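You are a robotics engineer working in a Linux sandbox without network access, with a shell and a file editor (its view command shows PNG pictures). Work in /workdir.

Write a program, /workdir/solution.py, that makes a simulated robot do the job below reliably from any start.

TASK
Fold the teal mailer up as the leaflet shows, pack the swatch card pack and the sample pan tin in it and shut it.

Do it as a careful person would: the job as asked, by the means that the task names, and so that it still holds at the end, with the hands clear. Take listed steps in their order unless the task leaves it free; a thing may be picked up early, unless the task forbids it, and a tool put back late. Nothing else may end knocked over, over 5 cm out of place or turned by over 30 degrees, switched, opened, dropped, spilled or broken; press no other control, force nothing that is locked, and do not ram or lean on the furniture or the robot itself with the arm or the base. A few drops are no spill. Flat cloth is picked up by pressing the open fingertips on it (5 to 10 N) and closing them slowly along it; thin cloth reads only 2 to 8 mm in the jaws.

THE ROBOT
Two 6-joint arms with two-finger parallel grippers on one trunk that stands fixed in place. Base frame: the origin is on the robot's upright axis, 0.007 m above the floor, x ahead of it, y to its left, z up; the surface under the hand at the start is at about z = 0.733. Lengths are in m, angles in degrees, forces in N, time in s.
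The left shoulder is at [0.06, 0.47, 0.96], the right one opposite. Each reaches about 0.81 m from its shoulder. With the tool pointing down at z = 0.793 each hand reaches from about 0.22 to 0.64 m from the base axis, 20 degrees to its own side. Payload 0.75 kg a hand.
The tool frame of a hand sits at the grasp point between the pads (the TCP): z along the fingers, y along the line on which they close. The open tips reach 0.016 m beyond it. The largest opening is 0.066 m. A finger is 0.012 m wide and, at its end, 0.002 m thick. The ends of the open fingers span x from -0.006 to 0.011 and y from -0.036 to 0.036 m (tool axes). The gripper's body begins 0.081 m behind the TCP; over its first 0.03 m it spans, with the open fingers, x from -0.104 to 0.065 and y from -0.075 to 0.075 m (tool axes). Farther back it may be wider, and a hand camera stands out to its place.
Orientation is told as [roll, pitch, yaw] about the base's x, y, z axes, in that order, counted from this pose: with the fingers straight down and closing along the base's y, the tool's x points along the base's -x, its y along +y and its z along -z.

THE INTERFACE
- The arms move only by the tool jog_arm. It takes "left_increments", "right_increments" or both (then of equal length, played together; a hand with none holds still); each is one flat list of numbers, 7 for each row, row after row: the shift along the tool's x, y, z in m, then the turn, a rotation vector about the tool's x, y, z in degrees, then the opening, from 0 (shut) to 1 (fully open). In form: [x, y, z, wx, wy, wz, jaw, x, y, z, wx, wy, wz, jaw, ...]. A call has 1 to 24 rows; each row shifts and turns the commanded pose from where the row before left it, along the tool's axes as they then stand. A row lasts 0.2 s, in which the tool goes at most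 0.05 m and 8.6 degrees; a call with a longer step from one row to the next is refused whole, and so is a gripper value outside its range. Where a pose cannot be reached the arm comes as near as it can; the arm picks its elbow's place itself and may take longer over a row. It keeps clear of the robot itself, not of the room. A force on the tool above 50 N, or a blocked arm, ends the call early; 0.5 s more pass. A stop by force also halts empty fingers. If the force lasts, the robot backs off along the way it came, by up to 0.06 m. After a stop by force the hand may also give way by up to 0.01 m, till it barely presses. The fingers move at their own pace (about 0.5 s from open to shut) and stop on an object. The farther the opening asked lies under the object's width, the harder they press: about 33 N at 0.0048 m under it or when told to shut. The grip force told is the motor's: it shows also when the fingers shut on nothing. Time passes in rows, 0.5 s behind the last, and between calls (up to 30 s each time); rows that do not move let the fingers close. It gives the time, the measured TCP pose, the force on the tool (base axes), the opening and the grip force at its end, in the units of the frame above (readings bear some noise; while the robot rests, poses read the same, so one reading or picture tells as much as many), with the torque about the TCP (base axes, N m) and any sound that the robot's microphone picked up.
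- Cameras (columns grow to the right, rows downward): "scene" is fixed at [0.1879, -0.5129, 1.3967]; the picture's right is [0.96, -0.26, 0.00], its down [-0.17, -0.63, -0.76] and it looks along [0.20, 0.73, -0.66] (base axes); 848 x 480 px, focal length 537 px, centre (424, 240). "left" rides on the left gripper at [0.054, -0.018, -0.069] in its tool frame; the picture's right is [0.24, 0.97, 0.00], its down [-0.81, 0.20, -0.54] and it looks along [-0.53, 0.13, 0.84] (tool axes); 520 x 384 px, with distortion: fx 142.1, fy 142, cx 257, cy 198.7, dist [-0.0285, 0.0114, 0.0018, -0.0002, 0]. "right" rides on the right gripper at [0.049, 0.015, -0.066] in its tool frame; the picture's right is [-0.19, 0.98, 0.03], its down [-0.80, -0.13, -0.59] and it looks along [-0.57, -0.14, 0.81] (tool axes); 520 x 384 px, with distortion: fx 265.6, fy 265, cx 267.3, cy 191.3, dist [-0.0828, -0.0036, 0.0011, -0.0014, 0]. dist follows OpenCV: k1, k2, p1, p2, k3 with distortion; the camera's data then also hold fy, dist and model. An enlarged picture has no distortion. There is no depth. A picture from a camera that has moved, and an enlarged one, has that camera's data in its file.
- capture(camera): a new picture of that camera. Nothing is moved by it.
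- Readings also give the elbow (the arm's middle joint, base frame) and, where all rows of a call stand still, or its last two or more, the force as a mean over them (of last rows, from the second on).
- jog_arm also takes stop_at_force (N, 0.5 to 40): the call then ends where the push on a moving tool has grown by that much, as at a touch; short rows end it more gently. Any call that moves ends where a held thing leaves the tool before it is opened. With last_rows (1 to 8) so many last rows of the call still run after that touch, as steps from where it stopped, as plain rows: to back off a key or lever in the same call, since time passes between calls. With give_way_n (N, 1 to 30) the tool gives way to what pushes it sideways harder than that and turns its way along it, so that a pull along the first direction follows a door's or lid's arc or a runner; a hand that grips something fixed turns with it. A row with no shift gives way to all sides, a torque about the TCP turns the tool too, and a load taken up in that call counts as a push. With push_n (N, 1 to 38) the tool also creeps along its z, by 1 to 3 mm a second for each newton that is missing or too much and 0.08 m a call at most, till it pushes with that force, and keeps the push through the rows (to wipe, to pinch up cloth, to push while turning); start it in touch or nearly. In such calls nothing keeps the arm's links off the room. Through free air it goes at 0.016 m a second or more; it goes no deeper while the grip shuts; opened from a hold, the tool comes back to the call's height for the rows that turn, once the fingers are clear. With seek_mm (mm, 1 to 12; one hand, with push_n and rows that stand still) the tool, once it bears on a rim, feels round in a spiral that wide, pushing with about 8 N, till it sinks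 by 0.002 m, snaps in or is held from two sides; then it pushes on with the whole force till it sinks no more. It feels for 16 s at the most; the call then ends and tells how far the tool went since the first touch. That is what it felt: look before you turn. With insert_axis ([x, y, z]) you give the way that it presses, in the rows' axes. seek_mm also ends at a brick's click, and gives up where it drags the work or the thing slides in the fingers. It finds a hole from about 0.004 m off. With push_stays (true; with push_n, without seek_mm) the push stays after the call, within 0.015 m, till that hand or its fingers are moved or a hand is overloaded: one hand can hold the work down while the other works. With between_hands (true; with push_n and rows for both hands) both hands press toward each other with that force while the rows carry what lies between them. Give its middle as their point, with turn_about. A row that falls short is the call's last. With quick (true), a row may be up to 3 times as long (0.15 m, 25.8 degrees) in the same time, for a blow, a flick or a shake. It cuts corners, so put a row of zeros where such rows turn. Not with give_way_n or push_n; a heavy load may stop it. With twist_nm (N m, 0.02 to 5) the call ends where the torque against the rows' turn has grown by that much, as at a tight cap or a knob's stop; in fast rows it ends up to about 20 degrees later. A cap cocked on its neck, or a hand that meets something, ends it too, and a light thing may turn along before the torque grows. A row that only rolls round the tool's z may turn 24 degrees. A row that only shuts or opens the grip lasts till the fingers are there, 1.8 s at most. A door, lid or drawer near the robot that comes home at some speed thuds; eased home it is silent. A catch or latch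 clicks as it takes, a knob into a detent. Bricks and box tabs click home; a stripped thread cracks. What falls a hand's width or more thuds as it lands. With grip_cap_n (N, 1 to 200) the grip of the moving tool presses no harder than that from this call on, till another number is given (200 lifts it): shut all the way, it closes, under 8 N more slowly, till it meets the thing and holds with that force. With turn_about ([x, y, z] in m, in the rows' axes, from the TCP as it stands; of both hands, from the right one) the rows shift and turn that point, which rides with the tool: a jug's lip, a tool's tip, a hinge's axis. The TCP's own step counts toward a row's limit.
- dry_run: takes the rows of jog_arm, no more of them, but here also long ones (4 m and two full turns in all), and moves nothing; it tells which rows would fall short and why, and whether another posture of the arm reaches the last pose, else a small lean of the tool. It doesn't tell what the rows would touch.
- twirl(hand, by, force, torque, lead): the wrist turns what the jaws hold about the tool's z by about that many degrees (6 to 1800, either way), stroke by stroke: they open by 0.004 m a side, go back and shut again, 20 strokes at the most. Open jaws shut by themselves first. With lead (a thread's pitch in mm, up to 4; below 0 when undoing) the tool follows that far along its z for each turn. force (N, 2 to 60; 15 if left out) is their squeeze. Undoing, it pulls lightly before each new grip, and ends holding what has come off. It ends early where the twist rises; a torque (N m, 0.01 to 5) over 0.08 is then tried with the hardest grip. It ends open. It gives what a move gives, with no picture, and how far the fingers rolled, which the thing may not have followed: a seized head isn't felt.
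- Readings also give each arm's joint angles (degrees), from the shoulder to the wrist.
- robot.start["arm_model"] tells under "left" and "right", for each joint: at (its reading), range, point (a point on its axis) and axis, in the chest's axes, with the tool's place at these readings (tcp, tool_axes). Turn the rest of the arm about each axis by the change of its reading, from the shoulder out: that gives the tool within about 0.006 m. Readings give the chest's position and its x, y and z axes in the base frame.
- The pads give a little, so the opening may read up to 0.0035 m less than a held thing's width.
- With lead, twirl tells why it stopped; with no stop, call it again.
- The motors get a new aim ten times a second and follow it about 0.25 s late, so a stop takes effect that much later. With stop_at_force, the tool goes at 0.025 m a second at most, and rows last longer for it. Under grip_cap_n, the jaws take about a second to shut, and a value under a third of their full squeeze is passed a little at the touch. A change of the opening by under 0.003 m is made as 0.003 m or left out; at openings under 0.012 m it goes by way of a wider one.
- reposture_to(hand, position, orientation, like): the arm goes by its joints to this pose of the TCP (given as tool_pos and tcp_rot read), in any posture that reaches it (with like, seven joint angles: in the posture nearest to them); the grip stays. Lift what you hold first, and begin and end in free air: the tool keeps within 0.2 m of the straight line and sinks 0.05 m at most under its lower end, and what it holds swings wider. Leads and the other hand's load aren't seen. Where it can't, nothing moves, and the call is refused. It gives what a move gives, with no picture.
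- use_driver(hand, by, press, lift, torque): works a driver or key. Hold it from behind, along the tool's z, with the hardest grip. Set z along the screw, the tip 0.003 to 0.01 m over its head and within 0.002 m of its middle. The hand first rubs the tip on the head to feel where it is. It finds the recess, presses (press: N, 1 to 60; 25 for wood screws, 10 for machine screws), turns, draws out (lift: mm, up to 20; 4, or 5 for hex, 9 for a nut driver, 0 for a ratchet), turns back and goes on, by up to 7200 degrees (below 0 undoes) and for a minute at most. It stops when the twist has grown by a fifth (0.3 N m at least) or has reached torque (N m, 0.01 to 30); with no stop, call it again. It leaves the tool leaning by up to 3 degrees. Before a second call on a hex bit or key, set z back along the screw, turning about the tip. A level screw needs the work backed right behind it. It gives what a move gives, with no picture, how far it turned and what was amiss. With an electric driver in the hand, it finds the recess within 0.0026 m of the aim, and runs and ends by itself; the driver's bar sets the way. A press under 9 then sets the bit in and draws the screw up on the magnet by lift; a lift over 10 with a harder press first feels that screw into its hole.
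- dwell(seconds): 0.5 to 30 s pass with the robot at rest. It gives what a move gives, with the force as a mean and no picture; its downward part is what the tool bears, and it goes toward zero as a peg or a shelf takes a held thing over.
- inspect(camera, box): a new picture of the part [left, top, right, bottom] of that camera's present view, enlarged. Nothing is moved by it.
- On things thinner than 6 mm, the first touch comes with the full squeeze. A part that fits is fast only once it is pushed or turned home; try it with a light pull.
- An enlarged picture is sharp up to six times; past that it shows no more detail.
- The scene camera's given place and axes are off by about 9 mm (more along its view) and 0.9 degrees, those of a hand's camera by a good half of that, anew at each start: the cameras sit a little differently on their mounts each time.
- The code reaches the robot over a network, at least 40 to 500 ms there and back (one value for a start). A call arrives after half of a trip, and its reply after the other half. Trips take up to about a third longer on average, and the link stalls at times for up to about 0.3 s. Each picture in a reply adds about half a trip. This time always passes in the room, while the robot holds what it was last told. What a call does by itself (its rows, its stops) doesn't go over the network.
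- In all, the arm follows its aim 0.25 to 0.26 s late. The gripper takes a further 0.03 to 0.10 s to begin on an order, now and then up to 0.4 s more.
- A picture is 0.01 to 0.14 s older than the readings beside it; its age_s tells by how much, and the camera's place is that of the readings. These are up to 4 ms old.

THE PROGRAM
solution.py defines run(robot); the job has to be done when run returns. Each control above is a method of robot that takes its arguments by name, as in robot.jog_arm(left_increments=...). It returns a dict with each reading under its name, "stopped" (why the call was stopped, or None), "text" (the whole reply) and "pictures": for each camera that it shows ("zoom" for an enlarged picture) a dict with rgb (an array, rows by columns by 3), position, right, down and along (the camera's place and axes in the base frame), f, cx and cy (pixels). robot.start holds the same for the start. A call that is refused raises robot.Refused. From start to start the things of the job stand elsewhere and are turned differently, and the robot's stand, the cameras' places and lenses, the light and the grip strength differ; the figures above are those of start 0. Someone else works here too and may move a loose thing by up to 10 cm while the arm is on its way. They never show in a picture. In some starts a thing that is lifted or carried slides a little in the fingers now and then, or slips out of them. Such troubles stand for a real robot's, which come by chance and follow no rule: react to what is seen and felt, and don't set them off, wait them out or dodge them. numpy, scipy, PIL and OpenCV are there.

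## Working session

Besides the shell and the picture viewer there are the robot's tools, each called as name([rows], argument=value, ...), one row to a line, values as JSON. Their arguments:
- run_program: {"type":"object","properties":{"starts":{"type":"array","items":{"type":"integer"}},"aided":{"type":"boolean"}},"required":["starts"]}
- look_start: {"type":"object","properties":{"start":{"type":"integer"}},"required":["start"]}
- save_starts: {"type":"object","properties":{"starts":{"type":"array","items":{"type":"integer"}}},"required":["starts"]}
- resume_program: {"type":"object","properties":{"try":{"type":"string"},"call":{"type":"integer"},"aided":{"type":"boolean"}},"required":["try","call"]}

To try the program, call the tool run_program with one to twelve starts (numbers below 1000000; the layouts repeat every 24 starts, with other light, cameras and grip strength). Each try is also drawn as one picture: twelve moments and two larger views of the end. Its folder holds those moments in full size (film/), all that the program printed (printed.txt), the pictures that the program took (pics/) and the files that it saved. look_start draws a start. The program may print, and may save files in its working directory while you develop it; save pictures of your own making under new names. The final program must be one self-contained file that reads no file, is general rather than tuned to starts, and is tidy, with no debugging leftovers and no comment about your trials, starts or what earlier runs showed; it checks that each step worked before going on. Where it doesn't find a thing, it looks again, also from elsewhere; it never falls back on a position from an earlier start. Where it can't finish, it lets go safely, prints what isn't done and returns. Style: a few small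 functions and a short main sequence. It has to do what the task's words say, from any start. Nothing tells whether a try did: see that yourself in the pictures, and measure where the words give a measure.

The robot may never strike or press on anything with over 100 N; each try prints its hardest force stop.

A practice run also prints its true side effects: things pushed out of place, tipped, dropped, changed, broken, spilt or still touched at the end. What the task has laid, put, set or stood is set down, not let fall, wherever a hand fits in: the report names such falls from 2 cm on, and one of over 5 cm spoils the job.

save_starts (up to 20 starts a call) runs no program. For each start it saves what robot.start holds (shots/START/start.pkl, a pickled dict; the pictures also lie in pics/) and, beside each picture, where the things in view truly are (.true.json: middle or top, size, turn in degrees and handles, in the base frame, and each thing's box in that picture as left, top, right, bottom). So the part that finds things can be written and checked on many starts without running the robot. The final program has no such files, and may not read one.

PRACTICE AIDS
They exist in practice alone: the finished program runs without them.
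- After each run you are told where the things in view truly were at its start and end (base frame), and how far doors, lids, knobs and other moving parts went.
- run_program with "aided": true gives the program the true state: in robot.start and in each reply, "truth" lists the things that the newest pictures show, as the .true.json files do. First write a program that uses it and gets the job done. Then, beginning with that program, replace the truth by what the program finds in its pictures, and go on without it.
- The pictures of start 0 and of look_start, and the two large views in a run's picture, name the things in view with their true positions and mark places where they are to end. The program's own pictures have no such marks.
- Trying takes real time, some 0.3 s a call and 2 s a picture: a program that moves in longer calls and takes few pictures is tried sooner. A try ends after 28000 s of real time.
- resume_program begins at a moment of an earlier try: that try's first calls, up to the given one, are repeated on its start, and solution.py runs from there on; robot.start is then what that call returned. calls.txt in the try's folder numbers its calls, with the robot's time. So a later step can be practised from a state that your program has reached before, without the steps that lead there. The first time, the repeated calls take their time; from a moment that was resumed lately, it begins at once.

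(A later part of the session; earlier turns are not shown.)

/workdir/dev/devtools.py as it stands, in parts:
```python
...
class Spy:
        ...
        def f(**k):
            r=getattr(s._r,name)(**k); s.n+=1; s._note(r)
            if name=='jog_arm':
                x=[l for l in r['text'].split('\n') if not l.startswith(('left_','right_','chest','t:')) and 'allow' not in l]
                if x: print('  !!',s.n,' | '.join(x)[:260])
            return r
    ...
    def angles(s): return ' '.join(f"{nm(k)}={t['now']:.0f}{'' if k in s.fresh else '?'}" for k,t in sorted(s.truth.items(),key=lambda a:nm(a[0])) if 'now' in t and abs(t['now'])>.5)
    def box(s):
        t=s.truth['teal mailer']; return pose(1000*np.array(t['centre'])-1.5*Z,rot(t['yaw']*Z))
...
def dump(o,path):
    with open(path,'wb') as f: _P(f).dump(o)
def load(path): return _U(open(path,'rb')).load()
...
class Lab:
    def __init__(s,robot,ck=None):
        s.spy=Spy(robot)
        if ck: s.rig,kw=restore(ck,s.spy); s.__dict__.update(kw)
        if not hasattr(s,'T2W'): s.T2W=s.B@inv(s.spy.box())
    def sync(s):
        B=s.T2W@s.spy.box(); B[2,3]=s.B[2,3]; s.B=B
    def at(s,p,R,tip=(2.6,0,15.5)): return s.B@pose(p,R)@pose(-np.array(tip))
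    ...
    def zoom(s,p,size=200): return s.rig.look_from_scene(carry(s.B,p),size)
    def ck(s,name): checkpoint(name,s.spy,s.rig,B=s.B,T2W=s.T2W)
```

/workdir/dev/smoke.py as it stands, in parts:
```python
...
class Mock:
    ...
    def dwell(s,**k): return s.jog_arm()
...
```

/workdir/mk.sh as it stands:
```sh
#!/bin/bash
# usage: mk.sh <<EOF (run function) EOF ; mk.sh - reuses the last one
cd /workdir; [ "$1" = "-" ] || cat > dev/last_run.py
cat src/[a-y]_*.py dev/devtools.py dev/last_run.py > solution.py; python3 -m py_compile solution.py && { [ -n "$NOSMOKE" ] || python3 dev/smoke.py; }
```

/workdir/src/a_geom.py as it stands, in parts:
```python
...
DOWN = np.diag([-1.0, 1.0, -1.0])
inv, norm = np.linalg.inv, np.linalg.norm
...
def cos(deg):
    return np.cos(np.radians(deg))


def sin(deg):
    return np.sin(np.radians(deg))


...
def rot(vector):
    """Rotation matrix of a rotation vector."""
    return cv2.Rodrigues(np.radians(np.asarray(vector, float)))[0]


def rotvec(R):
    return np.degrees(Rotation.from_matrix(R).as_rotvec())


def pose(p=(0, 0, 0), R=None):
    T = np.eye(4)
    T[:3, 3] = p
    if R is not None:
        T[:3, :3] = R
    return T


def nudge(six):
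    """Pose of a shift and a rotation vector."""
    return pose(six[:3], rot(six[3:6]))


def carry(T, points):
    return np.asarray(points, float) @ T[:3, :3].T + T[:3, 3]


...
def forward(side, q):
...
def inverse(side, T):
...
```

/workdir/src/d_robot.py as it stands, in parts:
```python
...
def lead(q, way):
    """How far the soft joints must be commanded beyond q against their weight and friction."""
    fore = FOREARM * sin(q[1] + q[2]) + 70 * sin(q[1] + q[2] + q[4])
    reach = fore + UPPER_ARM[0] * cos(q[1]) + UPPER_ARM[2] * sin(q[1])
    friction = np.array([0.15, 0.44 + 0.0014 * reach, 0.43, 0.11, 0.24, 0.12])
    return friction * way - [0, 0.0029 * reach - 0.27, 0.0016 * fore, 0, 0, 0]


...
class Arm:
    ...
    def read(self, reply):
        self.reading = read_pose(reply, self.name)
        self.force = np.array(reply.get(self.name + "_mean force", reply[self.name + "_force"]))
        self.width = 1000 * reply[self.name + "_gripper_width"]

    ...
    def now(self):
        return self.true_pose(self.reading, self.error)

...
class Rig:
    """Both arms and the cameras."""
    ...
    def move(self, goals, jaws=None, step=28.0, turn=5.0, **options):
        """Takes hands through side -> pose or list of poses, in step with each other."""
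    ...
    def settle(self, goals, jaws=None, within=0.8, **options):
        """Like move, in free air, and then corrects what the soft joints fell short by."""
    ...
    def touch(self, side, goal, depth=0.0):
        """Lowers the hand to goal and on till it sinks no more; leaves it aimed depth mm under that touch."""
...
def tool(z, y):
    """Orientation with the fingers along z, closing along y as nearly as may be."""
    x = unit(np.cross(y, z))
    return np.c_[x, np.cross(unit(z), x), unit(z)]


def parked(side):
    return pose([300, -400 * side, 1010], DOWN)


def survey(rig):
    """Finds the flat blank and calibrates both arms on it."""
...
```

```bash
cd /workdir && cat $(ls -d runs/* | tail -1)/log.txt
```

```text
58 [131.  60.] [130.1  63.7] q 36.94 92.21 45.36 c-q  0.15 -0.34  0.05 w [ 1. -1.  1.] b  0.00  0.00  0.00 F [4. 3.] 
59 [130.   8.] [127.7  11.9] q 43.74 91.50 43.58 c-q  0.14 -0.23 -0.50 w [ 1. -1. -1.] b  0.00  0.00  0.00 F [3. 4.] 
60 [130.   8.] [129.8   7.9] q 43.80 92.43 43.28 c-q  0.20  0.20 -0.45 w [ 1.  1. -1.] b  0.11  0.50 -0.24 F [-1.  3.] 
66 [130.  -0.] [129.5   2.1] q 44.79 91.65 43.28 c-q  0.30 -0.17 -0.62 w [ 1. -1. -1.] b  0.10  0.43 -0.21 F [10.  9.] 
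67 [130.  -2.] [129.5   1.9] q 44.81 91.66 43.20 c-q  0.55 -0.25 -0.58 w [ 1. -1. -1.] b  0.10  0.42 -0.21 F [13. 12.] 
68 [130.   -1.1] [129.4   2. ] q 44.82 91.60 43.27 c-q -1.00 -0.04 -0.57 w [-0.3 -0.7 -0.8] b  0.09  0.41 -0.20 F [8. 5.] 
69 [127.   -1.1] [128.    2.3] q 44.97 91.24 42.71 c-q  0.45 -0.28 -0.22 w [ 1. -1. -1.] b  0.09  0.39 -0.19 F [10.  7.] 
70 [123.   -1.1] [127.7   2.2] q 45.23 90.56 42.34 c-q  0.46 -0.25 -0.04 w [ 1. -1. -1.] b  0.08  0.37 -0.18 F [13.  9.] 
71 [119.   -1.1] [127.7   2.1] q 45.34 90.28 42.35 c-q  0.62 -0.63 -0.24 w [ 1. -1. -1.] b  0.08  0.34 -0.17 F [17. 11.] 
72 [119.    1.9] [127.7   2.2] q 45.33 90.24 42.29 c-q -1.97 -0.12  0.08 w [-1.  -0.1 -0.3] b  0.08  0.33 -0.16 F [ 9. -0.] 
73 [119.    4.9] [127.9   2.2] q 45.31 90.20 42.33 c-q -2.36  0.36  0.30 w [-1.   0.8  0.5] b  0.07  0.31 -0.15 F [ 4. -5.] 
74 [117.7  11.6] [127.3   7.5] q 44.55 90.28 42.21 c-q -2.42  0.03  0.67 w [-1.   0.4  1. ] b  0.06  0.28 -0.14 F [ 6. -5.] Rbe=6
75 [113.8  21. ] [112.5  19.8] q 43.68 89.37 42.92 c-q -2.53 -0.15  0.07 w [-1. -1.  1.] b  0.05  0.23 -0.11 F [ 0. -5.] 
76 [107.6  29.1] [106.   29.5] q 42.93 88.45 42.88 c-q -2.37 -0.17  0.02 w [-1.  -1.   0.7] b  0.05  0.20 -0.10 F [ 1. -4.] 
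77 [99.5 35.3] [98.3 36. ] q 42.80 87.15 42.92 c-q -2.40 -0.22 -0.49 w [-1.  -1.  -0.8] b  0.04  0.17 -0.08 F [ 0. -4.] 
78 [121.8  51.3] [120.3  50.9] q 39.06 91.17 44.40 c-q -2.38  0.29  0.13 w [-1.  1.  1.] b  0.02  0.11 -0.05 F [-6. -5.] 
79 [142.8  18.3] [140.5  20.6] q 41.57 93.91 44.48 c-q  0.08  0.39 -0.13 w [1.  1.  0.4] b  0.01  0.06 -0.03 F [-1.  2.] 
80 [120.6  12.4] [118.6  14.9] q 43.99 90.37 43.07 c-q -0.04 -0.42 -0.39 w [ 1. -1. -1.] b  0.01  0.04 -0.02 F [5. 3.] 
81 [196.2  37.8] [192.9  37.7] q 35.48 96.05 42.33 c-q -2.65  0.77  0.10 w [-1.  1.  1.] b  0.00  0.01 -0.00 F [-5. -5.] 
82 [147.4  19.2] [144.5  22.6] q 40.78 89.01 40.65 c-q  0.03 -0.23 -0.37 w [ 1. -1. -1.] b  0.00  0.00 -0.00 F [5. 3.] 
83 [118.4  11.4] [115.5  15.6] q 44.04 84.04 40.25 c-q  0.16 -0.42 -0.03 w [ 1.  -1.  -0.8] b  0.00  0.00 -0.00 F [5. 3.] 
84 [106.6  27.9] [104.2  29. ] q 43.51 81.94 42.09 c-q -2.48 -0.52  0.43 w [-1. -1.  1.] b  0.00  0.00 -0.00 F [ 1. -5.] 
85 [92.7 36.8] [89.9 40.3] q 43.73 78.86 43.48 c-q -0.01 -0.32  0.41 w [ 1. -1.  1.] b  0.00  0.00 -0.00 F [5. 2.] 
86 [112.7  20.1] [109.6  22.9] q 43.81 82.86 41.37 c-q -0.82  0.60 -0.26 w [ 0.4  1.  -1. ] b  0.00  0.00 -0.00 F [-2.  1.] 
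87 [98.8 34. ] [96.4 35.1] q 43.56 80.47 42.65 c-q -2.47 -0.66  0.73 w [-1. -1.  1.] b  0.00  0.00 -0.00 F [-0. -6.] 
88 [79.8 39.1] [77.3 41.6] q 45.01 76.17 44.18 c-q -0.15 -0.47  0.54 w [ 1. -1.  1.] b  0.00  0.00 -0.00 F [6. 1.] 
89 [104.2  30.2] [101.   30.4] q 43.73 81.17 42.53 c-q -2.73  0.62 -0.19 w [-1.  1. -1.] b  0.00  0.00 -0.00 F [-6. -4.] 
90 [79.8 39.1] [76.7 42.5] q 44.93 76.09 44.12 c-q -0.07 -0.38  0.60 w [ 1. -1.  1.] b  0.00  0.00 -0.00 F [7. 3.] 
91 [66.1 38.7] [62.3 42.8] q 46.42 73.09 44.64 c-q  0.06 -0.55  0.81 w [ 1. -1.  1.] b  0.00  0.00 -0.00 F [6. 2.] 
92 [92.7 36.8] [89.6 37.9] q 44.07 78.70 43.65 c-q -2.68  0.71 -0.24 w [-1.  1. -1.] b  0.00  0.00 -0.00 F [-7. -4.] 
93 [66.1 38.7] [62.7 41.3] q 46.64 72.85 44.86 c-q -0.16 -0.31  0.59 w [ 1. -1.  1.] b  0.00  0.00 -0.00 F [7. 3.] 
94 [52.8 33.2] [49.5 35.9] q 48.82 69.68 45.09 c-q -0.13 -0.41  0.73 w [ 1. -1.  1.] b  0.00  0.00 -0.00 F [8. 1.] 
95 [65.4 40.5] [63.6 41.2] q 46.65 72.87 45.24 c-q -2.67  0.34  0.09 w [-1.   1.  -0.4] b  0.00  0.00 -0.00 F [-8. -3.] 
96 [86.3 38.5] [83.9 39.9] q 44.65 77.15 44.38 c-q -2.78  0.88 -0.52 w [-1.  1. -1.] b  0.00  0.00 -0.00 F [-7. -3.] 
97 [108.9  25.5] [106.3  26.2] q 43.74 82.04 42.04 c-q -2.64  0.69 -0.30 w [-1.  1. -1.] b  0.00  0.00 -0.00 F [-7. -4.] 
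```

```bash
cd /workdir
./mk.sh <<'E'
def run(robot):
    rig=Rig(robot); rng=np.random.default_rng(3); log=[]
    rig.move({s:parked(s) for s in (1,-1)})
    for s in (1,-1):
        a=rig.arms[s]
        rig.move({s:pose(20*Z)@a.aim})
        print(rig.move({s:pose(-30*Z)@a.aim},stop_at_force=0.5),[l for l in rig.reply['text'].split('\n') if not l.startswith(('left_','right_','chest','t:'))])
        for k in range(20):
            while True:
                T=pose([rng.uniform(290,500),-s*rng.uniform(-80,330),rng.uniform(810,860)],rot(s*rng.uniform(-10,55)*X)@rot(rng.uniform(-20,20)*Y)@rot(s*rng.uniform(-10,100)*Z)@DOWN)
                q=inverse(s,T)
                if q[1]<62 and q[2]>25 and abs(q[5])<160 and abs(q[3])<120: break
            for j in range(4):
                G=T if j==0 else pose(rng.uniform(-20,20,3))@T
                q0=inverse(s,a.reading); st=28 if j==0 else rng.choice([3,10,28])
                ok=rig.move({s:[G]*rng.choice([1,3])},step=st)
                log.append((s,st,ok,q0,inverse(s,a.command),inverse(s,a.reading),a.way.copy(),a.force,np.array(rig.reply[a.name+'_moment'])))
        rig.move({s:parked(s)})
    pickle.dump(log,open('fr.pkl','wb'))
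E
```

```text
smoke ok 167 [((87, 'left'), array([ 59.,  37.,  98.,  87.,   2., -16.])), ((88, 'left'), array([ 58.,  40.,  95.,  87.,   3., -17.])), ((89, 'left'), array([ 57.,  35.,  99.,  83.,   4., -13.])), ((90, 'left'), array([ 57.,  41.,  95.,  96.,   4., -27.])), ((91, 'left'), array([ 54.,  35., 101., 102.,   7., -38.]))]
```

run_program(starts=[23], aided=true)

```text
start 23: the program ran to its end; ended at 363 s after 167 calls; force stops 0; side effects: none; picture: runs/025_start23/film.png
truly, at the start (base frame, m): teal mailer middle [0.37, 0.098, 0.749], turned -97.0 degrees; swatch card pack middle [0.332, -0.267, 0.756], turned 110.0 degrees; teal mailer inside top [0.374, 0.097, 0.751], turned -97.0 degrees; sample pan tin middle [0.589, 0.262, 0.758], turned -125.0 degrees; teal mailer right inner wall middle [0.349, -0.077, 0.749], turned to -0.0 degrees (shut 90.0, open 0.0); teal mailer right wall top middle [0.353, -0.046, 0.749], turned to -0.0 degrees (shut 90.0, open 0.0); teal mailer right outer wall middle [0.357, -0.014, 0.749], turned to -0.0 degrees (shut 90.0, open 0.0); teal mailer right front ear middle [0.279, 0.005, 0.749], turned to -0.0 degrees (shut 90.0, open 0.0); teal mailer right back ear middle [0.436, -0.013, 0.749], turned to 0.0 degrees (shut 90.0, open 0.0); teal mailer right lid wing middle [0.518, -0.013, 0.749], turned to 0.0 degrees (shut 90.0, open 0.0); teal mailer left front ear middle [0.303, 0.209, 0.749], turned to -0.0 degrees (shut 90.0, open 0.0); teal mailer front wall middle [0.29, 0.107, 0.749], turned to -0.0 degrees (shut 90.0, open 0.0); teal mailer back wall middle [0.45, 0.088, 0.749], turned to -0.0 degrees (shut 90.0, open 0.0); teal mailer left outer wall middle [0.383, 0.21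, 0.749], turned to -0.0 degrees (shut 90.0, open 0.0); teal mailer left wall top middle [0.387, 0.242, 0.749], turned to -0.0 degrees (shut 90.0, open 0.0); teal mailer left inner wall middle [0.391, 0.273, 0.749], turned to -0.0 degrees (shut 90.0, open 0.0)
truly, at the end (base frame, m): teal mailer middle [0.37, 0.098, 0.749], turned -97.0 degrees; swatch card pack middle [0.332, -0.267, 0.756], turned 110.0 degrees; teal mailer inside top [0.374, 0.097, 0.751], turned -97.0 degrees; sample pan tin middle [0.589, 0.262, 0.758], turned -125.0 degrees; teal mailer left inner wall middle [0.391, 0.273, 0.749], turned to -0.0 degrees (shut 90.0, open 0.0); teal mailer left wall top middle [0.387, 0.242, 0.749], turned to -0.0 degrees (shut 90.0, open 0.0); teal mailer left front ear middle [0.303, 0.209, 0.749], turned to -0.0 degrees (shut 90.0, open 0.0); teal mailer left outer wall middle [0.383, 0.21, 0.749], turned to -0.0 degrees (shut 90.0, open 0.0); teal mailer left back ear middle [0.461, 0.19, 0.749], turned to 0.0 degrees (shut 90.0, open 0.0); teal mailer front wall middle [0.29, 0.107, 0.749], turned to -0.0 degrees (shut 90.0, open 0.0); teal mailer left lid wing middle [0.54, 0.171, 0.749], turned to 0.0 degrees (shut 90.0, open 0.0); teal mailer right inner wall middle [0.349, -0.077, 0.749], turned to -0.0 degrees (shut 90.0, open 0.0); teal mailer back wall middle [0.45, 0.088, 0.749], turned to -0.0 degrees (shut 90.0, open 0.0); teal mailer right wall top middle [0.353, -0.046, 0.749], turned to -0.0 degrees (shut 90.0, open 0.0)
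truly, parts that move: teal mailer right inner wall turns from 90 (shut) to 0 (open) degrees: -0 at the start, -0 to -0 on the way, -0 at the end; teal mailer right wall top turns from 90 (shut) to 0 (open) degrees: -0 at the start, -0 to -0 on the way, -0 at the end; teal mailer right outer wall turns from 90 (shut) to 0 (open) degrees: -0 at the start, -0 to -0 on the way, -0 at the end; teal mailer right front ear turns from 90 (shut) to 0 (open) degrees: -0 at the start, -0 to -0 on the way, -0 at the end; teal mailer right back ear turns from 90 (shut) to 0 (open) degrees: 0 at the start, 0 to 0 on the way, 0 at the end; teal mailer right lid wing turns from 90 (shut) to 0 (open) degrees: 0 at the start, 0 to 0 on the way, 0 at the end; teal mailer left front ear turns from 90 (shut) to 0 (open) degrees: -0 at the start, -0 to -0 on the way, -0 at the end; teal mailer front wall turns from 90 (shut) to 0 (open) degrees: -0 at the start, -0 to -0 on the way, -0 at the end
False ["right joints allow a turn about the tool's z of: [160.0, -190.0]", "stopped in row 1 (right hand): the force on the tool changed by as much as was asked; the commanded pose now lies on the row's line, as far along as the tool got"]
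False ["left joints allow a turn about the tool's z of: [190.0, -160.0]", "stopped in row 1 (left hand): the force on the tool changed by as much as was asked; the commanded pose now lies on the row's line, as far along as the tool got"]
```

```bash
cd /workdir && cat > dev/t6.py <<'E'
import pickle,sys
exec(open('src/a_geom.py').read())
np.set_printoptions(precision=3,suppress=True,linewidth=200)
log=pickle.load(open(sys.argv[1]+'/fr.pkl','rb'))
for j in range(6):
  for s in(1,-1):
    A=[];b=[]
    for l in log:
        d=(l[5]-l[3])[j]; q=l[5]
        if l[0]!=s or not l[2] or abs(d)<.3 or np.sign(d)!=l[6][j] or q[1]>62: continue
        fore=300*sin(q[1]+q[2])+70*sin(q[1]+q[2]+q[4]); reach=fore+59.55*cos(q[1])+300*sin(q[1])
        g={1:reach/100-4.5,2:fore/100-2.5}.get(j,0); w=np.sign(d)
        A.append([1,w,g,w*g,w*(l[1]==3)]); b.append((l[4]-l[5])[j])
    A=np.array(A);x=np.linalg.lstsq(A,b,rcond=None)[0]; print(j,s,len(b),x,np.std(A@x-b).round(2))
E
python3 dev/t6.py $(ls -d runs/* | tail -1)
```

```text
0 1 73 [0.101 0.194 0.    0.    0.018] 0.14
0 -1 74 [ 0.081  0.174  0.     0.    -0.018] 0.14
1 1 64 [-0.634  1.101 -0.221  0.05   0.025] 0.23
1 -1 65 [-0.782  1.147 -0.332  0.165 -0.081] 0.18
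2 1 69 [-0.021  0.425  0.037 -0.05   0.037] 0.34
2 -1 67 [ 0.016  0.562 -0.12   0.133 -0.035] 0.33
3 1 52 [0.273 0.143 0.    0.    0.078] 0.63
3 -1 51 [ 1.063  0.919  0.     0.    -0.501] 3.39
4 1 62 [ 0.006  0.215  0.     0.    -0.004] 0.31
4 -1 65 [-0.07   0.327  0.     0.    -0.028] 0.26
5 1 67 [ 0.038  0.189  0.     0.    -0.179] 0.6
5 -1 60 [-0.682  0.823  0.     0.    -0.456] 3.04
```

```bash
cd /workdir && cat > dev/t6.py <<'E'
import pickle
exec(open('src/a_geom.py').read())
np.set_printoptions(precision=3,suppress=True,linewidth=200)
S=[]
for run in('020_start23','020_start4','025_start23'):
  log=pickle.load(open(f'runs/{run}/fr.pkl','rb'))
  for s in(1,-1):
    D=[l for l in log if l[0]==s and l[5][1]<60 and l[5][4]>20 and l[5][2]>35]
    m=np.array([(abs(l[5]-l[3])>.3)&(np.sign(l[5]-l[3])==l[6]) for l in D])
    q=np.array([l[5] for l in D]); fore=300*sin(q[:,1]+q[:,2])+70*sin(q[:,1]+q[:,2]+q[:,4]); reach=fore+59.55*cos(q[:,1])+300*sin(q[:,1])
    S.append((s,[forward(s,l[4]) for l in D],q,np.array([l[6] for l in D]),m,reach/100-4.5,fore/100-2.5))
def res(v,per=False):
    out=[]
    for k,(s,C,Q,W,m,r1,r2) in enumerate(S):
        c=pose([300,-400*s,1010]); E=c@nudge(v[13+6*k:19+6*k])@inv(c); z=0*r1
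        e=np.array([inverse(s,E@T) for T in C])-Q-W*(v[:6]+np.c_[z,v[6]*r1,v[7]*r2,z,z,z])-np.c_[z,v[8]+v[9]*r1,v[10]+v[11]*r2,z,z+v[12],z]
        if per: print(k,[(round(float((e*W)[m[:,j],j].mean()),2),round(float(e[m[:,j],j].std()),2)) for j in range(6)])
        out.append((e*m).ravel()); out.append(v[16+6*k:19+6*k]*(10 if k<4 else 0))
    return np.concatenate(out)
r=least_squares(res,np.zeros(49),loss='soft_l1',f_scale=.1,max_nfev=12); print(r.x[:6],r.x[6:13],'\n',r.x[13:].reshape(-1,6)); res(r.x,True)
E
time python3 dev/t6.py
```

```text
[0.155 1.127 0.481 0.164 0.232 0.165] [ 0.124  0.026 -0.527 -0.268 -0.214 -0.067 -0.314] 
 [[ 0.007  1.877  2.424 -0.213  0.127 -0.043]
 [ 0.71  -0.928  2.763  0.389  0.192 -0.014]
 [-0.303  1.476  3.501 -0.39  -0.036 -0.018]
 [ 0.374 -0.362  3.917  0.476  0.203 -0.024]
 [ 0.875 -0.253 -0.822 -0.048 -0.594 -0.014]
 [ 0.86  -0.195 -0.545  0.174 -0.361  0.119]]
0 [(0.02, 0.16), (0.0, 0.16), (-0.1, 0.26), (-0.02, 0.39), (-0.02, 0.3), (0.08, 0.48)]
1 [(-0.03, 0.13), (0.01, 0.17), (0.11, 0.32), (0.01, 0.42), (0.05, 0.25), (0.0, 0.41)]
2 [(-0.02, 0.18), (0.03, 0.2), (-0.08, 0.27), (-0.06, 0.46), (-0.05, 0.3), (-0.04, 0.54)]
3 [(-0.02, 0.14), (-0.08, 0.23), (0.07, 0.29), (0.0, 0.35), (0.0, 0.25), (0.06, 0.36)]
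4 [(0.03, 0.14), (0.03, 0.22), (-0.03, 0.32), (0.0, 0.34), (-0.0, 0.26), (-0.02, 0.32)]
5 [(0.0, 0.14), (-0.01, 0.18), (0.09, 0.37), (0.02, 0.45), (0.1, 0.3), (0.06, 0.44)]
real	0m11.201s
user	0m12.454s
sys	0m0.064s
```

```bash
cd /workdir && python3 - <<'E'
s=open('src/d_robot.py').read()
s=s.replace('''    friction = np.array([0.15, 0.44 + 0.0014 * reach, 0.43, 0.11, 0.24, 0.12])
    return friction * way - [0, 0.0029 * reach - 0.27, 0.0016 * fore, 0, 0, 0]''','''    friction = np.array([0.15, 0.57 + 0.00124 * reach, 0.47, 0.14, 0.23, 0.14])
    return friction * way - [0, 0.0027 * reach - 0.62, 0.0008 * fore, 0, 0.2, 0]''')
s=s.replace("6.3 * Z","3.5 * Z")
open('src/d_robot.py','w').write(s)
s=open('dev/devtools.py').read()
s=s.replace('''        if not hasattr(s,'T2W')''','''        else: s.rig=Rig(s.spy); s.B=survey(s.rig)
        if not hasattr(s,'T2W')''')
s+='''    def trace(s,on=True):
        global TRACE
        TRACE=s if on else None
TRACE=None; TIP={1:(2.6,0,16),-1:(2.6,0,16)}
_play=Rig.play
def _traced(rig,paths,**o):
    ok=_play(rig,paths,**o); L=TRACE
    if L:
        D=inv(L.B)@L.T2W@L.spy.box(); i=lambda v:' '.join(f'{x:.0f}' for x in v); out=f'{L.spy.n}'
        for h in paths:
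            a=rig.arms[h]; f=lambda T:carry(inv(L.B)@T,TIP[h])
            out+=f" {'RL'[h<0]}({i(f(a.aim))}) e({i(f(a.now())-f(a.aim))}) F({i(a.force@L.B[:3,:3])}) w{a.width:.0f}"
        print(out,f"box({i(D[:3,3])} y{rotvec(D[:3,:3])[2]:.0f} t{L.spy.truth['teal mailer']['tilt']})",L.spy.angles(),file=open('log.txt','a'))
    return ok
Rig.play=_traced
def note(*a): print('#',*a,file=open('log.txt','a'))
'''
open('dev/devtools.py','w').write(s)
E
echo 'cat $(ls -d /workdir/runs/* | tail -1)/log.txt | sed "s/-0\([ )]\)/0\1/g"' > lg; chmod +x lg
./mk.sh <<'E'
def run(robot):
    L=Lab(robot); rig=L.rig; at=L.at; a=rig.arms[1]
    R={s:tool([-.3*s,0,-1],-X) for s in(1,-1)}
    rig.move({s:at([s*110,0,60],R[s]) for s in R},{-1:0,1:0})
    rig.settle({s:at([s*110,0,10],R[s]) for s in R})
    for s in R: rig.touch(s,at([s*110,0,3],R[s]),6)
    G=pose([390,0,L.B[2,3]],rot(-90*Z))
    rig.move({s:G@inv(L.B)@rig.arms[s].aim for s in R},step=6)
    rig.move({s:pose(60*Z)@rig.arms[s].aim for s in R}); L.sync(); print(L.B[:3,3],rotvec(L.B[:3,:3]))
    L.ck('placed'); L.trace()
    RL=tool([.8,0,-1],-X); tip=TIP[1]=(2.6,-33,16)
    for name,xh,xe,y,hold,tilt in ((('front ear',1),80,127,-75,[10,-70],12),(('back ear',1),80,127,75,[10,70],20),(('inner',1),141,203,28,[60,28],12)):
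        L.sync(); note(name)
        RR=tool([-sin(tilt),0,-cos(tilt)],-X); L.trace(0)
        rig.move({-1:at([*hold,50],RL),1:at([xe+4,y,60],RR,tip)},{-1:0,1:66}); rig.settle({-1:at([*hold,10],RL),1:at([xe+4,y,8],RR,tip)},within=1.5)
        rig.touch(-1,at([*hold,3],RL),8)
        z=carry(inv(L.B)@rig.touch(1,at([xe+4,y,0],RR,tip),3),tip)[2]; L.trace()
        rig.move({1:at([xe-8,y,z-3],RR,tip)},step=2)
        def arc(a,r): return [xh+r*cos(a),y,r*sin(a)]
        for an in (10,20,30,45): rig.move({1:at(arc(an,xe-xh-8),RR,tip)},step=3)
        rig.move({1:at(arc(45,xe-xh+15),RR,tip)},step=3)
        rig.move({s:pose(50*Z)@rig.arms[s].aim for s in(1,-1)})
    L.ck('up')
E
```

```text
Traceback (most recent call last):
  File "/workdir/dev/smoke.py", line 31, in <module>
    with contextlib.redirect_stdout(io.StringIO()): run(m)
                                                    ~~~^^^
  File "<string>", line 608, in run
  File "<string>", line 415, in settle
  File "<string>", line 403, in move
  File "<string>", line 584, in _traced
  File "<string>", line 382, in play
  File "<string>", line 535, in f
  File "/workdir/dev/smoke.py", line 15, in jog_arm
    assert norm(row[:3])<=.05 and norm(row[3:6])<=8.6,(s.n,h,row)
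           ^^^^^^^^^^^^^^^^^^^^^^^^^^^^^^^^^^^^^^^^^^
AssertionError: (45, 'right', array([-0. ,  0. , -0. , -3.9, -2.4, -1.5,  1. ]))
```

run_program(starts=[23], aided=true)

```text
start 23: the program ran to its end; ended at 160 s after 95 calls; force stops 0; side effects: none; picture: runs/026_start23/film.png
truly, at the start (base frame, m): teal mailer middle [0.37, 0.098, 0.749], turned -97.0 degrees; swatch card pack middle [0.332, -0.267, 0.756], turned 110.0 degrees; teal mailer inside top [0.374, 0.097, 0.751], turned -97.0 degrees; sample pan tin middle [0.589, 0.262, 0.758], turned -125.0 degrees; teal mailer right inner wall middle [0.349, -0.077, 0.749], turned to -0.0 degrees (shut 90.0, open 0.0); teal mailer right wall top middle [0.353, -0.046, 0.749], turned to -0.0 degrees (shut 90.0, open 0.0); teal mailer right outer wall middle [0.357, -0.014, 0.749], turned to -0.0 degrees (shut 90.0, open 0.0); teal mailer right front ear middle [0.279, 0.005, 0.749], turned to -0.0 degrees (shut 90.0, open 0.0); teal mailer right back ear middle [0.436, -0.013, 0.749], turned to 0.0 degrees (shut 90.0, open 0.0); teal mailer right lid wing middle [0.518, -0.013, 0.749], turned to 0.0 degrees (shut 90.0, open 0.0); teal mailer left front ear middle [0.303, 0.209, 0.749], turned to -0.0 degrees (shut 90.0, open 0.0); teal mailer front wall middle [0.29, 0.107, 0.749], turned to -0.0 degrees (shut 90.0, open 0.0); teal mailer back wall middle [0.45, 0.088, 0.749], turned to -0.0 degrees (shut 90.0, open 0.0); teal mailer left outer wall middle [0.383, 0.21, 0.749], turned to -0.0 degrees (shut 90.0, open 0.0); teal mailer left wall top middle [0.387, 0.242, 0.749], turned to -0.0 degrees (shut 90.0, open 0.0); teal mailer left inner wall middle [0.391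, 0.273, 0.749], turned to -0.0 degrees (shut 90.0, open 0.0)
truly, at the end (base frame, m): teal mailer middle [0.396, 0.019, 0.749], turned -91.0 degrees; swatch card pack middle [0.332, -0.267, 0.756], turned 110.0 degrees; teal mailer inside top [0.4, 0.019, 0.751], turned -91.0 degrees; sample pan tin middle [0.589, 0.262, 0.758], turned -125.0 degrees; teal mailer right back ear middle [0.474, -0.084, 0.754], turned to 12.7 degrees (shut 90.0, open 0.0); teal mailer right outer wall middle [0.395, -0.094, 0.75], turned to 0.1 degrees (shut 90.0, open 0.0); teal mailer back wall middle [0.477, 0.018, 0.749], turned to -0.0 degrees (shut 90.0, open 0.0); teal mailer right wall top middle [0.394, -0.126, 0.75], turned to -0.5 degrees (shut 90.0, open 0.0); teal mailer right inner wall middle [0.394, -0.157, 0.754], turned to 10.3 degrees (shut 90.0, open 0.0); teal mailer right front ear middle [0.316, -0.082, 0.754], turned to 12.0 degrees (shut 90.0, open 0.0); teal mailer front wall middle [0.316, 0.02, 0.75], turned to 0.0 degrees (shut 90.0, open 0.0); teal mailer right lid wing middle [0.555, -0.076, 0.75], turned to 0.0 degrees (shut 90.0, open 0.0); teal mailer lid middle [0.556, 0.017, 0.75], turned to 0.0 degrees (shut 90.0, open 0.0); teal mailer left back ear middle [0.476, 0.12, 0.75], turned to 0.1 degrees (shut 90.0, open 0.0); teal mailer left outer wall middle [0.398, 0.131, 0.75], turned to 0.2 degrees (shut 90.0, open 0.0); teal mailer left front ear middle [0.318, 0.122, 0.75], turned to 0.1 degrees (shut 90.0, open 0.0)
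truly, parts that move: teal mailer right inner wall turns from 90 (shut) to 0 (open) degrees: -0 at the start, -0.1 to 28.7 on the way, 10.3 at the end; teal mailer right wall top turns from 90 (shut) to 0 (open) degrees: -0 at the start, -0.5 to 13.1 on the way, -0.5 at the end; teal mailer right outer wall turns from 90 (shut) to 0 (open) degrees: -0 at the start, -0 to 2.7 on the way, 0.1 at the end; teal mailer right front ear turns from 90 (shut) to 0 (open) degrees: -0 at the start, -0 to 21.8 on the way, 12 at the end; teal mailer right back ear turns from 90 (shut) to 0 (open) degrees: 0 at the start, 0 to 31.5 on the way, 12.7 at the end; teal mailer right lid wing turns from 90 (shut) to 0 (open) degrees: 0 at the start, 0 to 0 on the way, 0 at the end; teal mailer left front ear turns from 90 (shut) to 0 (open) degrees: -0 at the start, -0 to 0.1 on the way, 0.1 at the end; teal mailer front wall turns from 90 (shut) to 0 (open) degrees: -0 at the start, -0 to 0.1 on the way, 0 at the end
[391.3  20.  747.5] [ -0.   -0.  -92.7]
CHECKPOINT placed call 44 t 86.8
CHECKPOINT up call 95 t 159.6
```

```bash
cd /workdir && ./lg
```

```text
# ('front ear', 1)
55 R(119 -75 -3) e(11 -1 3) F(30 -14 24) w66 box(2 1 1 y0 t0) 
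56 R(118 -75 7) e(9 0 -4) F(13 -4 -3) w66 box(1 2 0 y0 t0) Rfe=1
57 R(117 -75 13) e(10 1 -8) F(11 -2 -5) w66 box(1 2 1 y0 t0) Rfe=5
58 R(114 -75 20) e(13 1 -11) F(14 -3 -5) w66 box(1 2 1 y0 t0) Rfe=9
59 R(108 -75 28) e(16 1 -9) F(22 -6 2) w66 box(1 2 1 y0 t0) Rfe=22
60 R(124 -75 44) e(0 1 -1) F(-8 4 -4) w66 box(1 2 1 y0 t0) Rfe=12
61 R(124 -75 94) e(-1 2 -1) F(0 -1 -4) w66 L(10 -70 46) e(0 1 -1) F(6 5 -4) w0 box(0 2 1 y0 t0) Rfe=12
# ('back ear', 1)
71 R(119 75 -2) e(9 0 3) F(24 -21 15) w66 box(1 1 1 y0 t0) Rfe=12
72 R(118 75 7) e(7 4 -3) F(6 1 -4) w66 box(1 2 1 y1 t0) Rbe=3 Rfe=12
73 R(117 75 13) e(9 4 -7) F(10 -3 -5) w66 box(1 2 1 y1 t0) Rbe=6 Rfe=12
74 R(114 75 20) e(11 4 -8) F(11 -3 -4) w66 box(1 3 1 y1 t0) Rbe=12 Rfe=12
75 R(108 75 28) e(11 5 -2) F(13 -6 1) w66 box(1 3 1 y2 t0) Rbe=32 Rfe=12?
76 R(124 75 44) e(-1 0 -2) F(-7 9 -4) w66 box(1 3 1 y2 t0) Rbe=13 Rfe=12?
77 R(124 75 94) e(0 -1 -1) F(-1 -1 -6) w66 L(10 70 46) e(-1 1 -2) F(7 9 -4) w0 box(1 3 0 y2 t0) Rbe=13 Rfe=12?
# ('inner', 1)
88 R(195 28 -2) e(10 0 3) F(17 -13 12) w66 box(2 1 0 y0 t0) Rbe=13 Rfe=12
89 R(194 28 9) e(10 1 -5) F(7 0 -4) w66 box(1 1 0 y0 t0) Rbe=13 Rfe=12 Rout=2
90 R(192 28 18) e(11 2 -4) F(9 -2 -5) w66 box(1 1 0 y0 t0) Rbe=13 Rfe=12 Rinn=4 Rout=3 Rtop=4
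91 R(188 28 27) e(12 2 -4) F(11 -4 -3) w66 box(1 1 0 y0 t0) Rbe=13 Rfe=12 Rinn=11 Rtop=11
92 R(179 28 38) e(10 3 2) F(12 -5 2) w66 box(1 1 1 y0 t0) Rbe=13 Rfe=12 Rinn=29 Rtop=13
93 R(195 28 54) e(0 0 -1) F(-7 8 -4) w66 box(1 1 0 y0 t0) Rbe=13 Rfe=12 Rinn=10
94 R(195 28 104) e(0 0 -1) F(0 0 -4) w66 L(60 28 46) e(0 1 -2) F(8 8 -4) w0 box(0 1 0 y0 t0) Rbe=13 Rfe=12 Rinn=10
95 R(195 28 104) e(0 0 0) F(0 0 -5) w66 L(60 28 46) e(0 1 -3) F(8 8 -5) w0 box(0 1 0 y0 t0) Rbe=13 Rfe=12 Rinn=10
```

```bash
cd /workdir
./mk.sh <<'E'
def run(robot):
    L=Lab(robot,'026_start23/up'); rig=L.rig; at=L.at; a=rig.arms[1]
    RL=tool([.9,0,-1],-X); tip=TIP[1]=(2.6,-14,16)
    xh,xe,y,hold,tilt=80,127,-75,[0,-70],35
    RR=tool([-sin(tilt),0,-cos(tilt)],-X)
    rig.move({-1:at([*hold,50],RL),1:at([xe+8,y,60],RR,tip)},{-1:0,1:28}); rig.settle({-1:at([*hold,10],RL),1:at([xe+5,y,4],RR,tip)},within=1.5)
    rig.touch(-1,at([*hold,3],RL),8); L.trace()
    def P(an):
        u=np.array([cos(an),0,sin(an)]); n=np.array([sin(an),0,-cos(an)]); e=np.array([xh,y,1.5])+(xe-xh)*u+1.5*n
        return at(e+8*(RR[:,2] if an<90-tilt else -u),RR,tip)
    cur=12
    for an,wait in ((15,0),(40,0),(60,0),(20,0),(60,10),(20,0),(90,0),(25,0),(90,10),(30,10),(110,0),(40,0),(130,0),(50,0),(130,10),(50,30)):
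        rig.move({1:[P(x) for x in np.linspace(cur,an,2+abs(an-cur)//8)[1:]]},step=10); cur=an
        if wait: L.spy.dwell(seconds=wait); note('wait',wait,L.spy.angles())
    L.zoom([50,-70,20],250)
E
```

```text
smoke ok 27 []
```

resume_program(try="026_start23", call=95, aided=true)

```text
start 23: the program ran to its end; ended at 284 s after 30 calls; force stops 0; side effects: post box front is still touched; picture: runs/027_start23/film.png
truly, at the start (base frame, m): teal mailer middle [0.37, 0.098, 0.749], turned -97.0 degrees; swatch card pack middle [0.332, -0.267, 0.756], turned 110.0 degrees; teal mailer inside top [0.374, 0.097, 0.751], turned -97.0 degrees; sample pan tin middle [0.589, 0.262, 0.758], turned -125.0 degrees; teal mailer right inner wall middle [0.349, -0.077, 0.749], turned to -0.0 degrees (shut 90.0, open 0.0); teal mailer right wall top middle [0.353, -0.046, 0.749], turned to -0.0 degrees (shut 90.0, open 0.0); teal mailer right outer wall middle [0.357, -0.014, 0.749], turned to -0.0 degrees (shut 90.0, open 0.0); teal mailer right front ear middle [0.279, 0.005, 0.749], turned to -0.0 degrees (shut 90.0, open 0.0); teal mailer right back ear middle [0.436, -0.013, 0.749], turned to 0.0 degrees (shut 90.0, open 0.0); teal mailer right lid wing middle [0.518, -0.013, 0.749], turned to 0.0 degrees (shut 90.0, open 0.0); teal mailer left front ear middle [0.303, 0.209, 0.749], turned to -0.0 degrees (shut 90.0, open 0.0); teal mailer front wall middle [0.29, 0.107, 0.749], turned to -0.0 degrees (shut 90.0, open 0.0); teal mailer back wall middle [0.45, 0.088, 0.749], turned to -0.0 degrees (shut 90.0, open 0.0); teal mailer left outer wall middle [0.383, 0.21, 0.749], turned to -0.0 degrees (shut 90.0, open 0.0); teal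 mailer left wall top middle [0.387, 0.242, 0.749], turned to -0.0 degrees (shut 90.0, open 0.0); teal mailer left inner wall middle [0.391, 0.273, 0.749], turned to -0.0 degrees (shut 90.0, open 0.0)
truly, at the end (base frame, m): teal mailer middle [0.399, 0.015, 0.75], turned -91.0 degrees; swatch card pack middle [0.332, -0.267, 0.756], turned 110.0 degrees; teal mailer inside top [0.403, 0.015, 0.751], turned -91.0 degrees; sample pan tin middle [0.589, 0.262, 0.758], turned -125.0 degrees; teal mailer front wall middle [0.318, 0.016, 0.749], turned to -0.0 degrees (shut 90.0, open 0.0); teal mailer right front ear middle [0.319, -0.068, 0.772], turned to 80.7 degrees (shut 90.0, open 0.0); teal mailer right outer wall middle [0.397, -0.098, 0.75], turned to 0.0 degrees (shut 90.0, open 0.0); teal mailer left front ear middle [0.321, 0.118, 0.75], turned to 0.1 degrees (shut 90.0, open 0.0); teal mailer right wall top middle [0.397, -0.13, 0.75], turned to -0.5 degrees (shut 90.0, open 0.0); teal mailer right inner wall middle [0.397, -0.161, 0.754], turned to 10.3 degrees (shut 90.0, open 0.0); teal mailer left outer wall middle [0.4, 0.127, 0.75], turned to 0.2 degrees (shut 90.0, open 0.0); teal mailer left wall top middle [0.4, 0.16, 0.75], turned to 0.3 degrees (shut 90.0, open 0.0); teal mailer back wall middle [0.479, 0.014, 0.75], turned to -0.0 degrees (shut 90.0, open 0.0); teal mailer right back ear middle [0.477, -0.088, 0.754], turned to 12.7 degrees (shut 90.0, open 0.0); teal mailer left back ear middle [0.479, 0.116, 0.75], turned to 0.0 degrees (shut 90.0, open 0.0); teal mailer left inner wall middle [0.4, 0.191, 0.75], turned to 0.0 degrees (shut 90.0, open 0.0)
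truly, parts that move: teal mailer right inner wall turns from 90 (shut) to 0 (open) degrees: -0 at the start, -0.1 to 28.7 on the way, 10.3 at the end; teal mailer right wall top turns from 90 (shut) to 0 (open) degrees: -0 at the start, -0.5 to 13.1 on the way, -0.5 at the end; teal mailer right outer wall turns from 90 (shut) to 0 (open) degrees: -0 at the start, -0 to 2.7 on the way, 0 at the end; teal mailer right front ear turns from 90 (shut) to 0 (open) degrees: -0 at the start, -0 to 135.9 on the way, 80.7 at the end; teal mailer right back ear turns from 90 (shut) to 0 (open) degrees: 0 at the start, 0 to 31.5 on the way, 12.7 at the end; teal mailer right lid wing turns from 90 (shut) to 0 (open) degrees: 0 at the start, 0 to 0 on the way, 0 at the end; teal mailer left front ear turns from 90 (shut) to 0 (open) degrees: -0 at the start, -0 to 0.1 on the way, 0.1 at the end; teal mailer front wall turns from 90 (shut) to 0 (open) degrees: -0 at the start, -0 to 0.1 on the way, -0 at the end
```

```bash
cd /workdir && ./lg
```

```text
104 R(121 -75 6) e(4 -1 -3) F(10 -6 4) w28 box(2 3 1 y0 t0) Rbe=13 Rfe=9 Rinn=10
105 R(112 -75 24) e(3 0 -2) F(4 -2 -5) w28 box(2 3 1 y0 t0) Rbe=13 Rfe=38 Rinn=10
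106 R(101 -75 35) e(3 0 -2) F(2 -1 -5) w28 box(2 3 1 y0 t0) Rbe=13 Rfe=57 Rinn=10
107 R(120 -75 10) e(1 0 -2) F(-1 2 4) w28 box(2 3 1 y0 t0) Rbe=13 Rfe=27 Rinn=10
108 R(101 -75 35) e(1 0 -3) F(2 -1 -5) w28 box(2 3 1 y0 t0) Rbe=13 Rfe=59 Rinn=10
# wait 10 Rbe=13 Rfe=60 Rinn=10
110 R(120 -75 10) e(1 0 -1) F(-1 1 3) w28 box(3 3 1 y0 t0) Rbe=13 Rfe=33 Rinn=10
111 R(82 -75 40) e(0 0 -1) F(7 -5 2) w28 box(3 3 1 y0 t0) Rbe=13 Rfe=94 Rinn=10
112 R(119 -75 13) e(0 -1 -1) F(-1 2 3) w28 box(3 3 1 y0 t0) Rbe=13 Rfe=47 Rinn=10
113 R(82 -75 40) e(0 0 -1) F(7 -5 3) w28 box(3 3 1 y0 t0) Rbe=13 Rfe=95 Rinn=10
# wait 10 Rbe=13 Rfe=95 Rinn=10
115 R(117 -75 17) e(0 0 -2) F(-1 2 3) w28 box(3 3 1 y0 t0) Rbe=13 Rfe=56 Rinn=10
# wait 10 Rbe=13 Rfe=56 Rinn=10
117 R(68 -75 39) e(0 1 -1) F(7 -3 3) w28 box(4 3 1 y0 t0) Rbe=13 Rfe=115 Rinn=10
118 R(112 -75 24) e(-1 0 -1) F(0 1 2) w28 box(4 3 1 y0 t0) Rbe=13 Rfe=60 Rinn=10
119 R(56 -75 32) e(1 1 -1) F(7 -4 3) w28 box(4 3 1 y0 t0) Rbe=13 Rfe=134 Rinn=10
120 R(107 -75 30) e(0 -1 -1) F(-2 1 1) w28 box(4 3 1 y0 t0) Rbe=13 Rfe=68 Rinn=10
121 R(56 -75 32) e(1 1 -2) F(7 -3 3) w28 box(4 3 1 y0 t0) Rbe=13 Rfe=136 Rinn=10
# wait 10 Rbe=13 Rfe=136 Rinn=10
123 R(107 -75 30) e(-1 0 -1) F(-2 2 0) w28 box(4 3 1 y0 t0) Rbe=13 Rfe=81 Rinn=10
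# wait 30 Rbe=13 Rfe=81 Rinn=10
```

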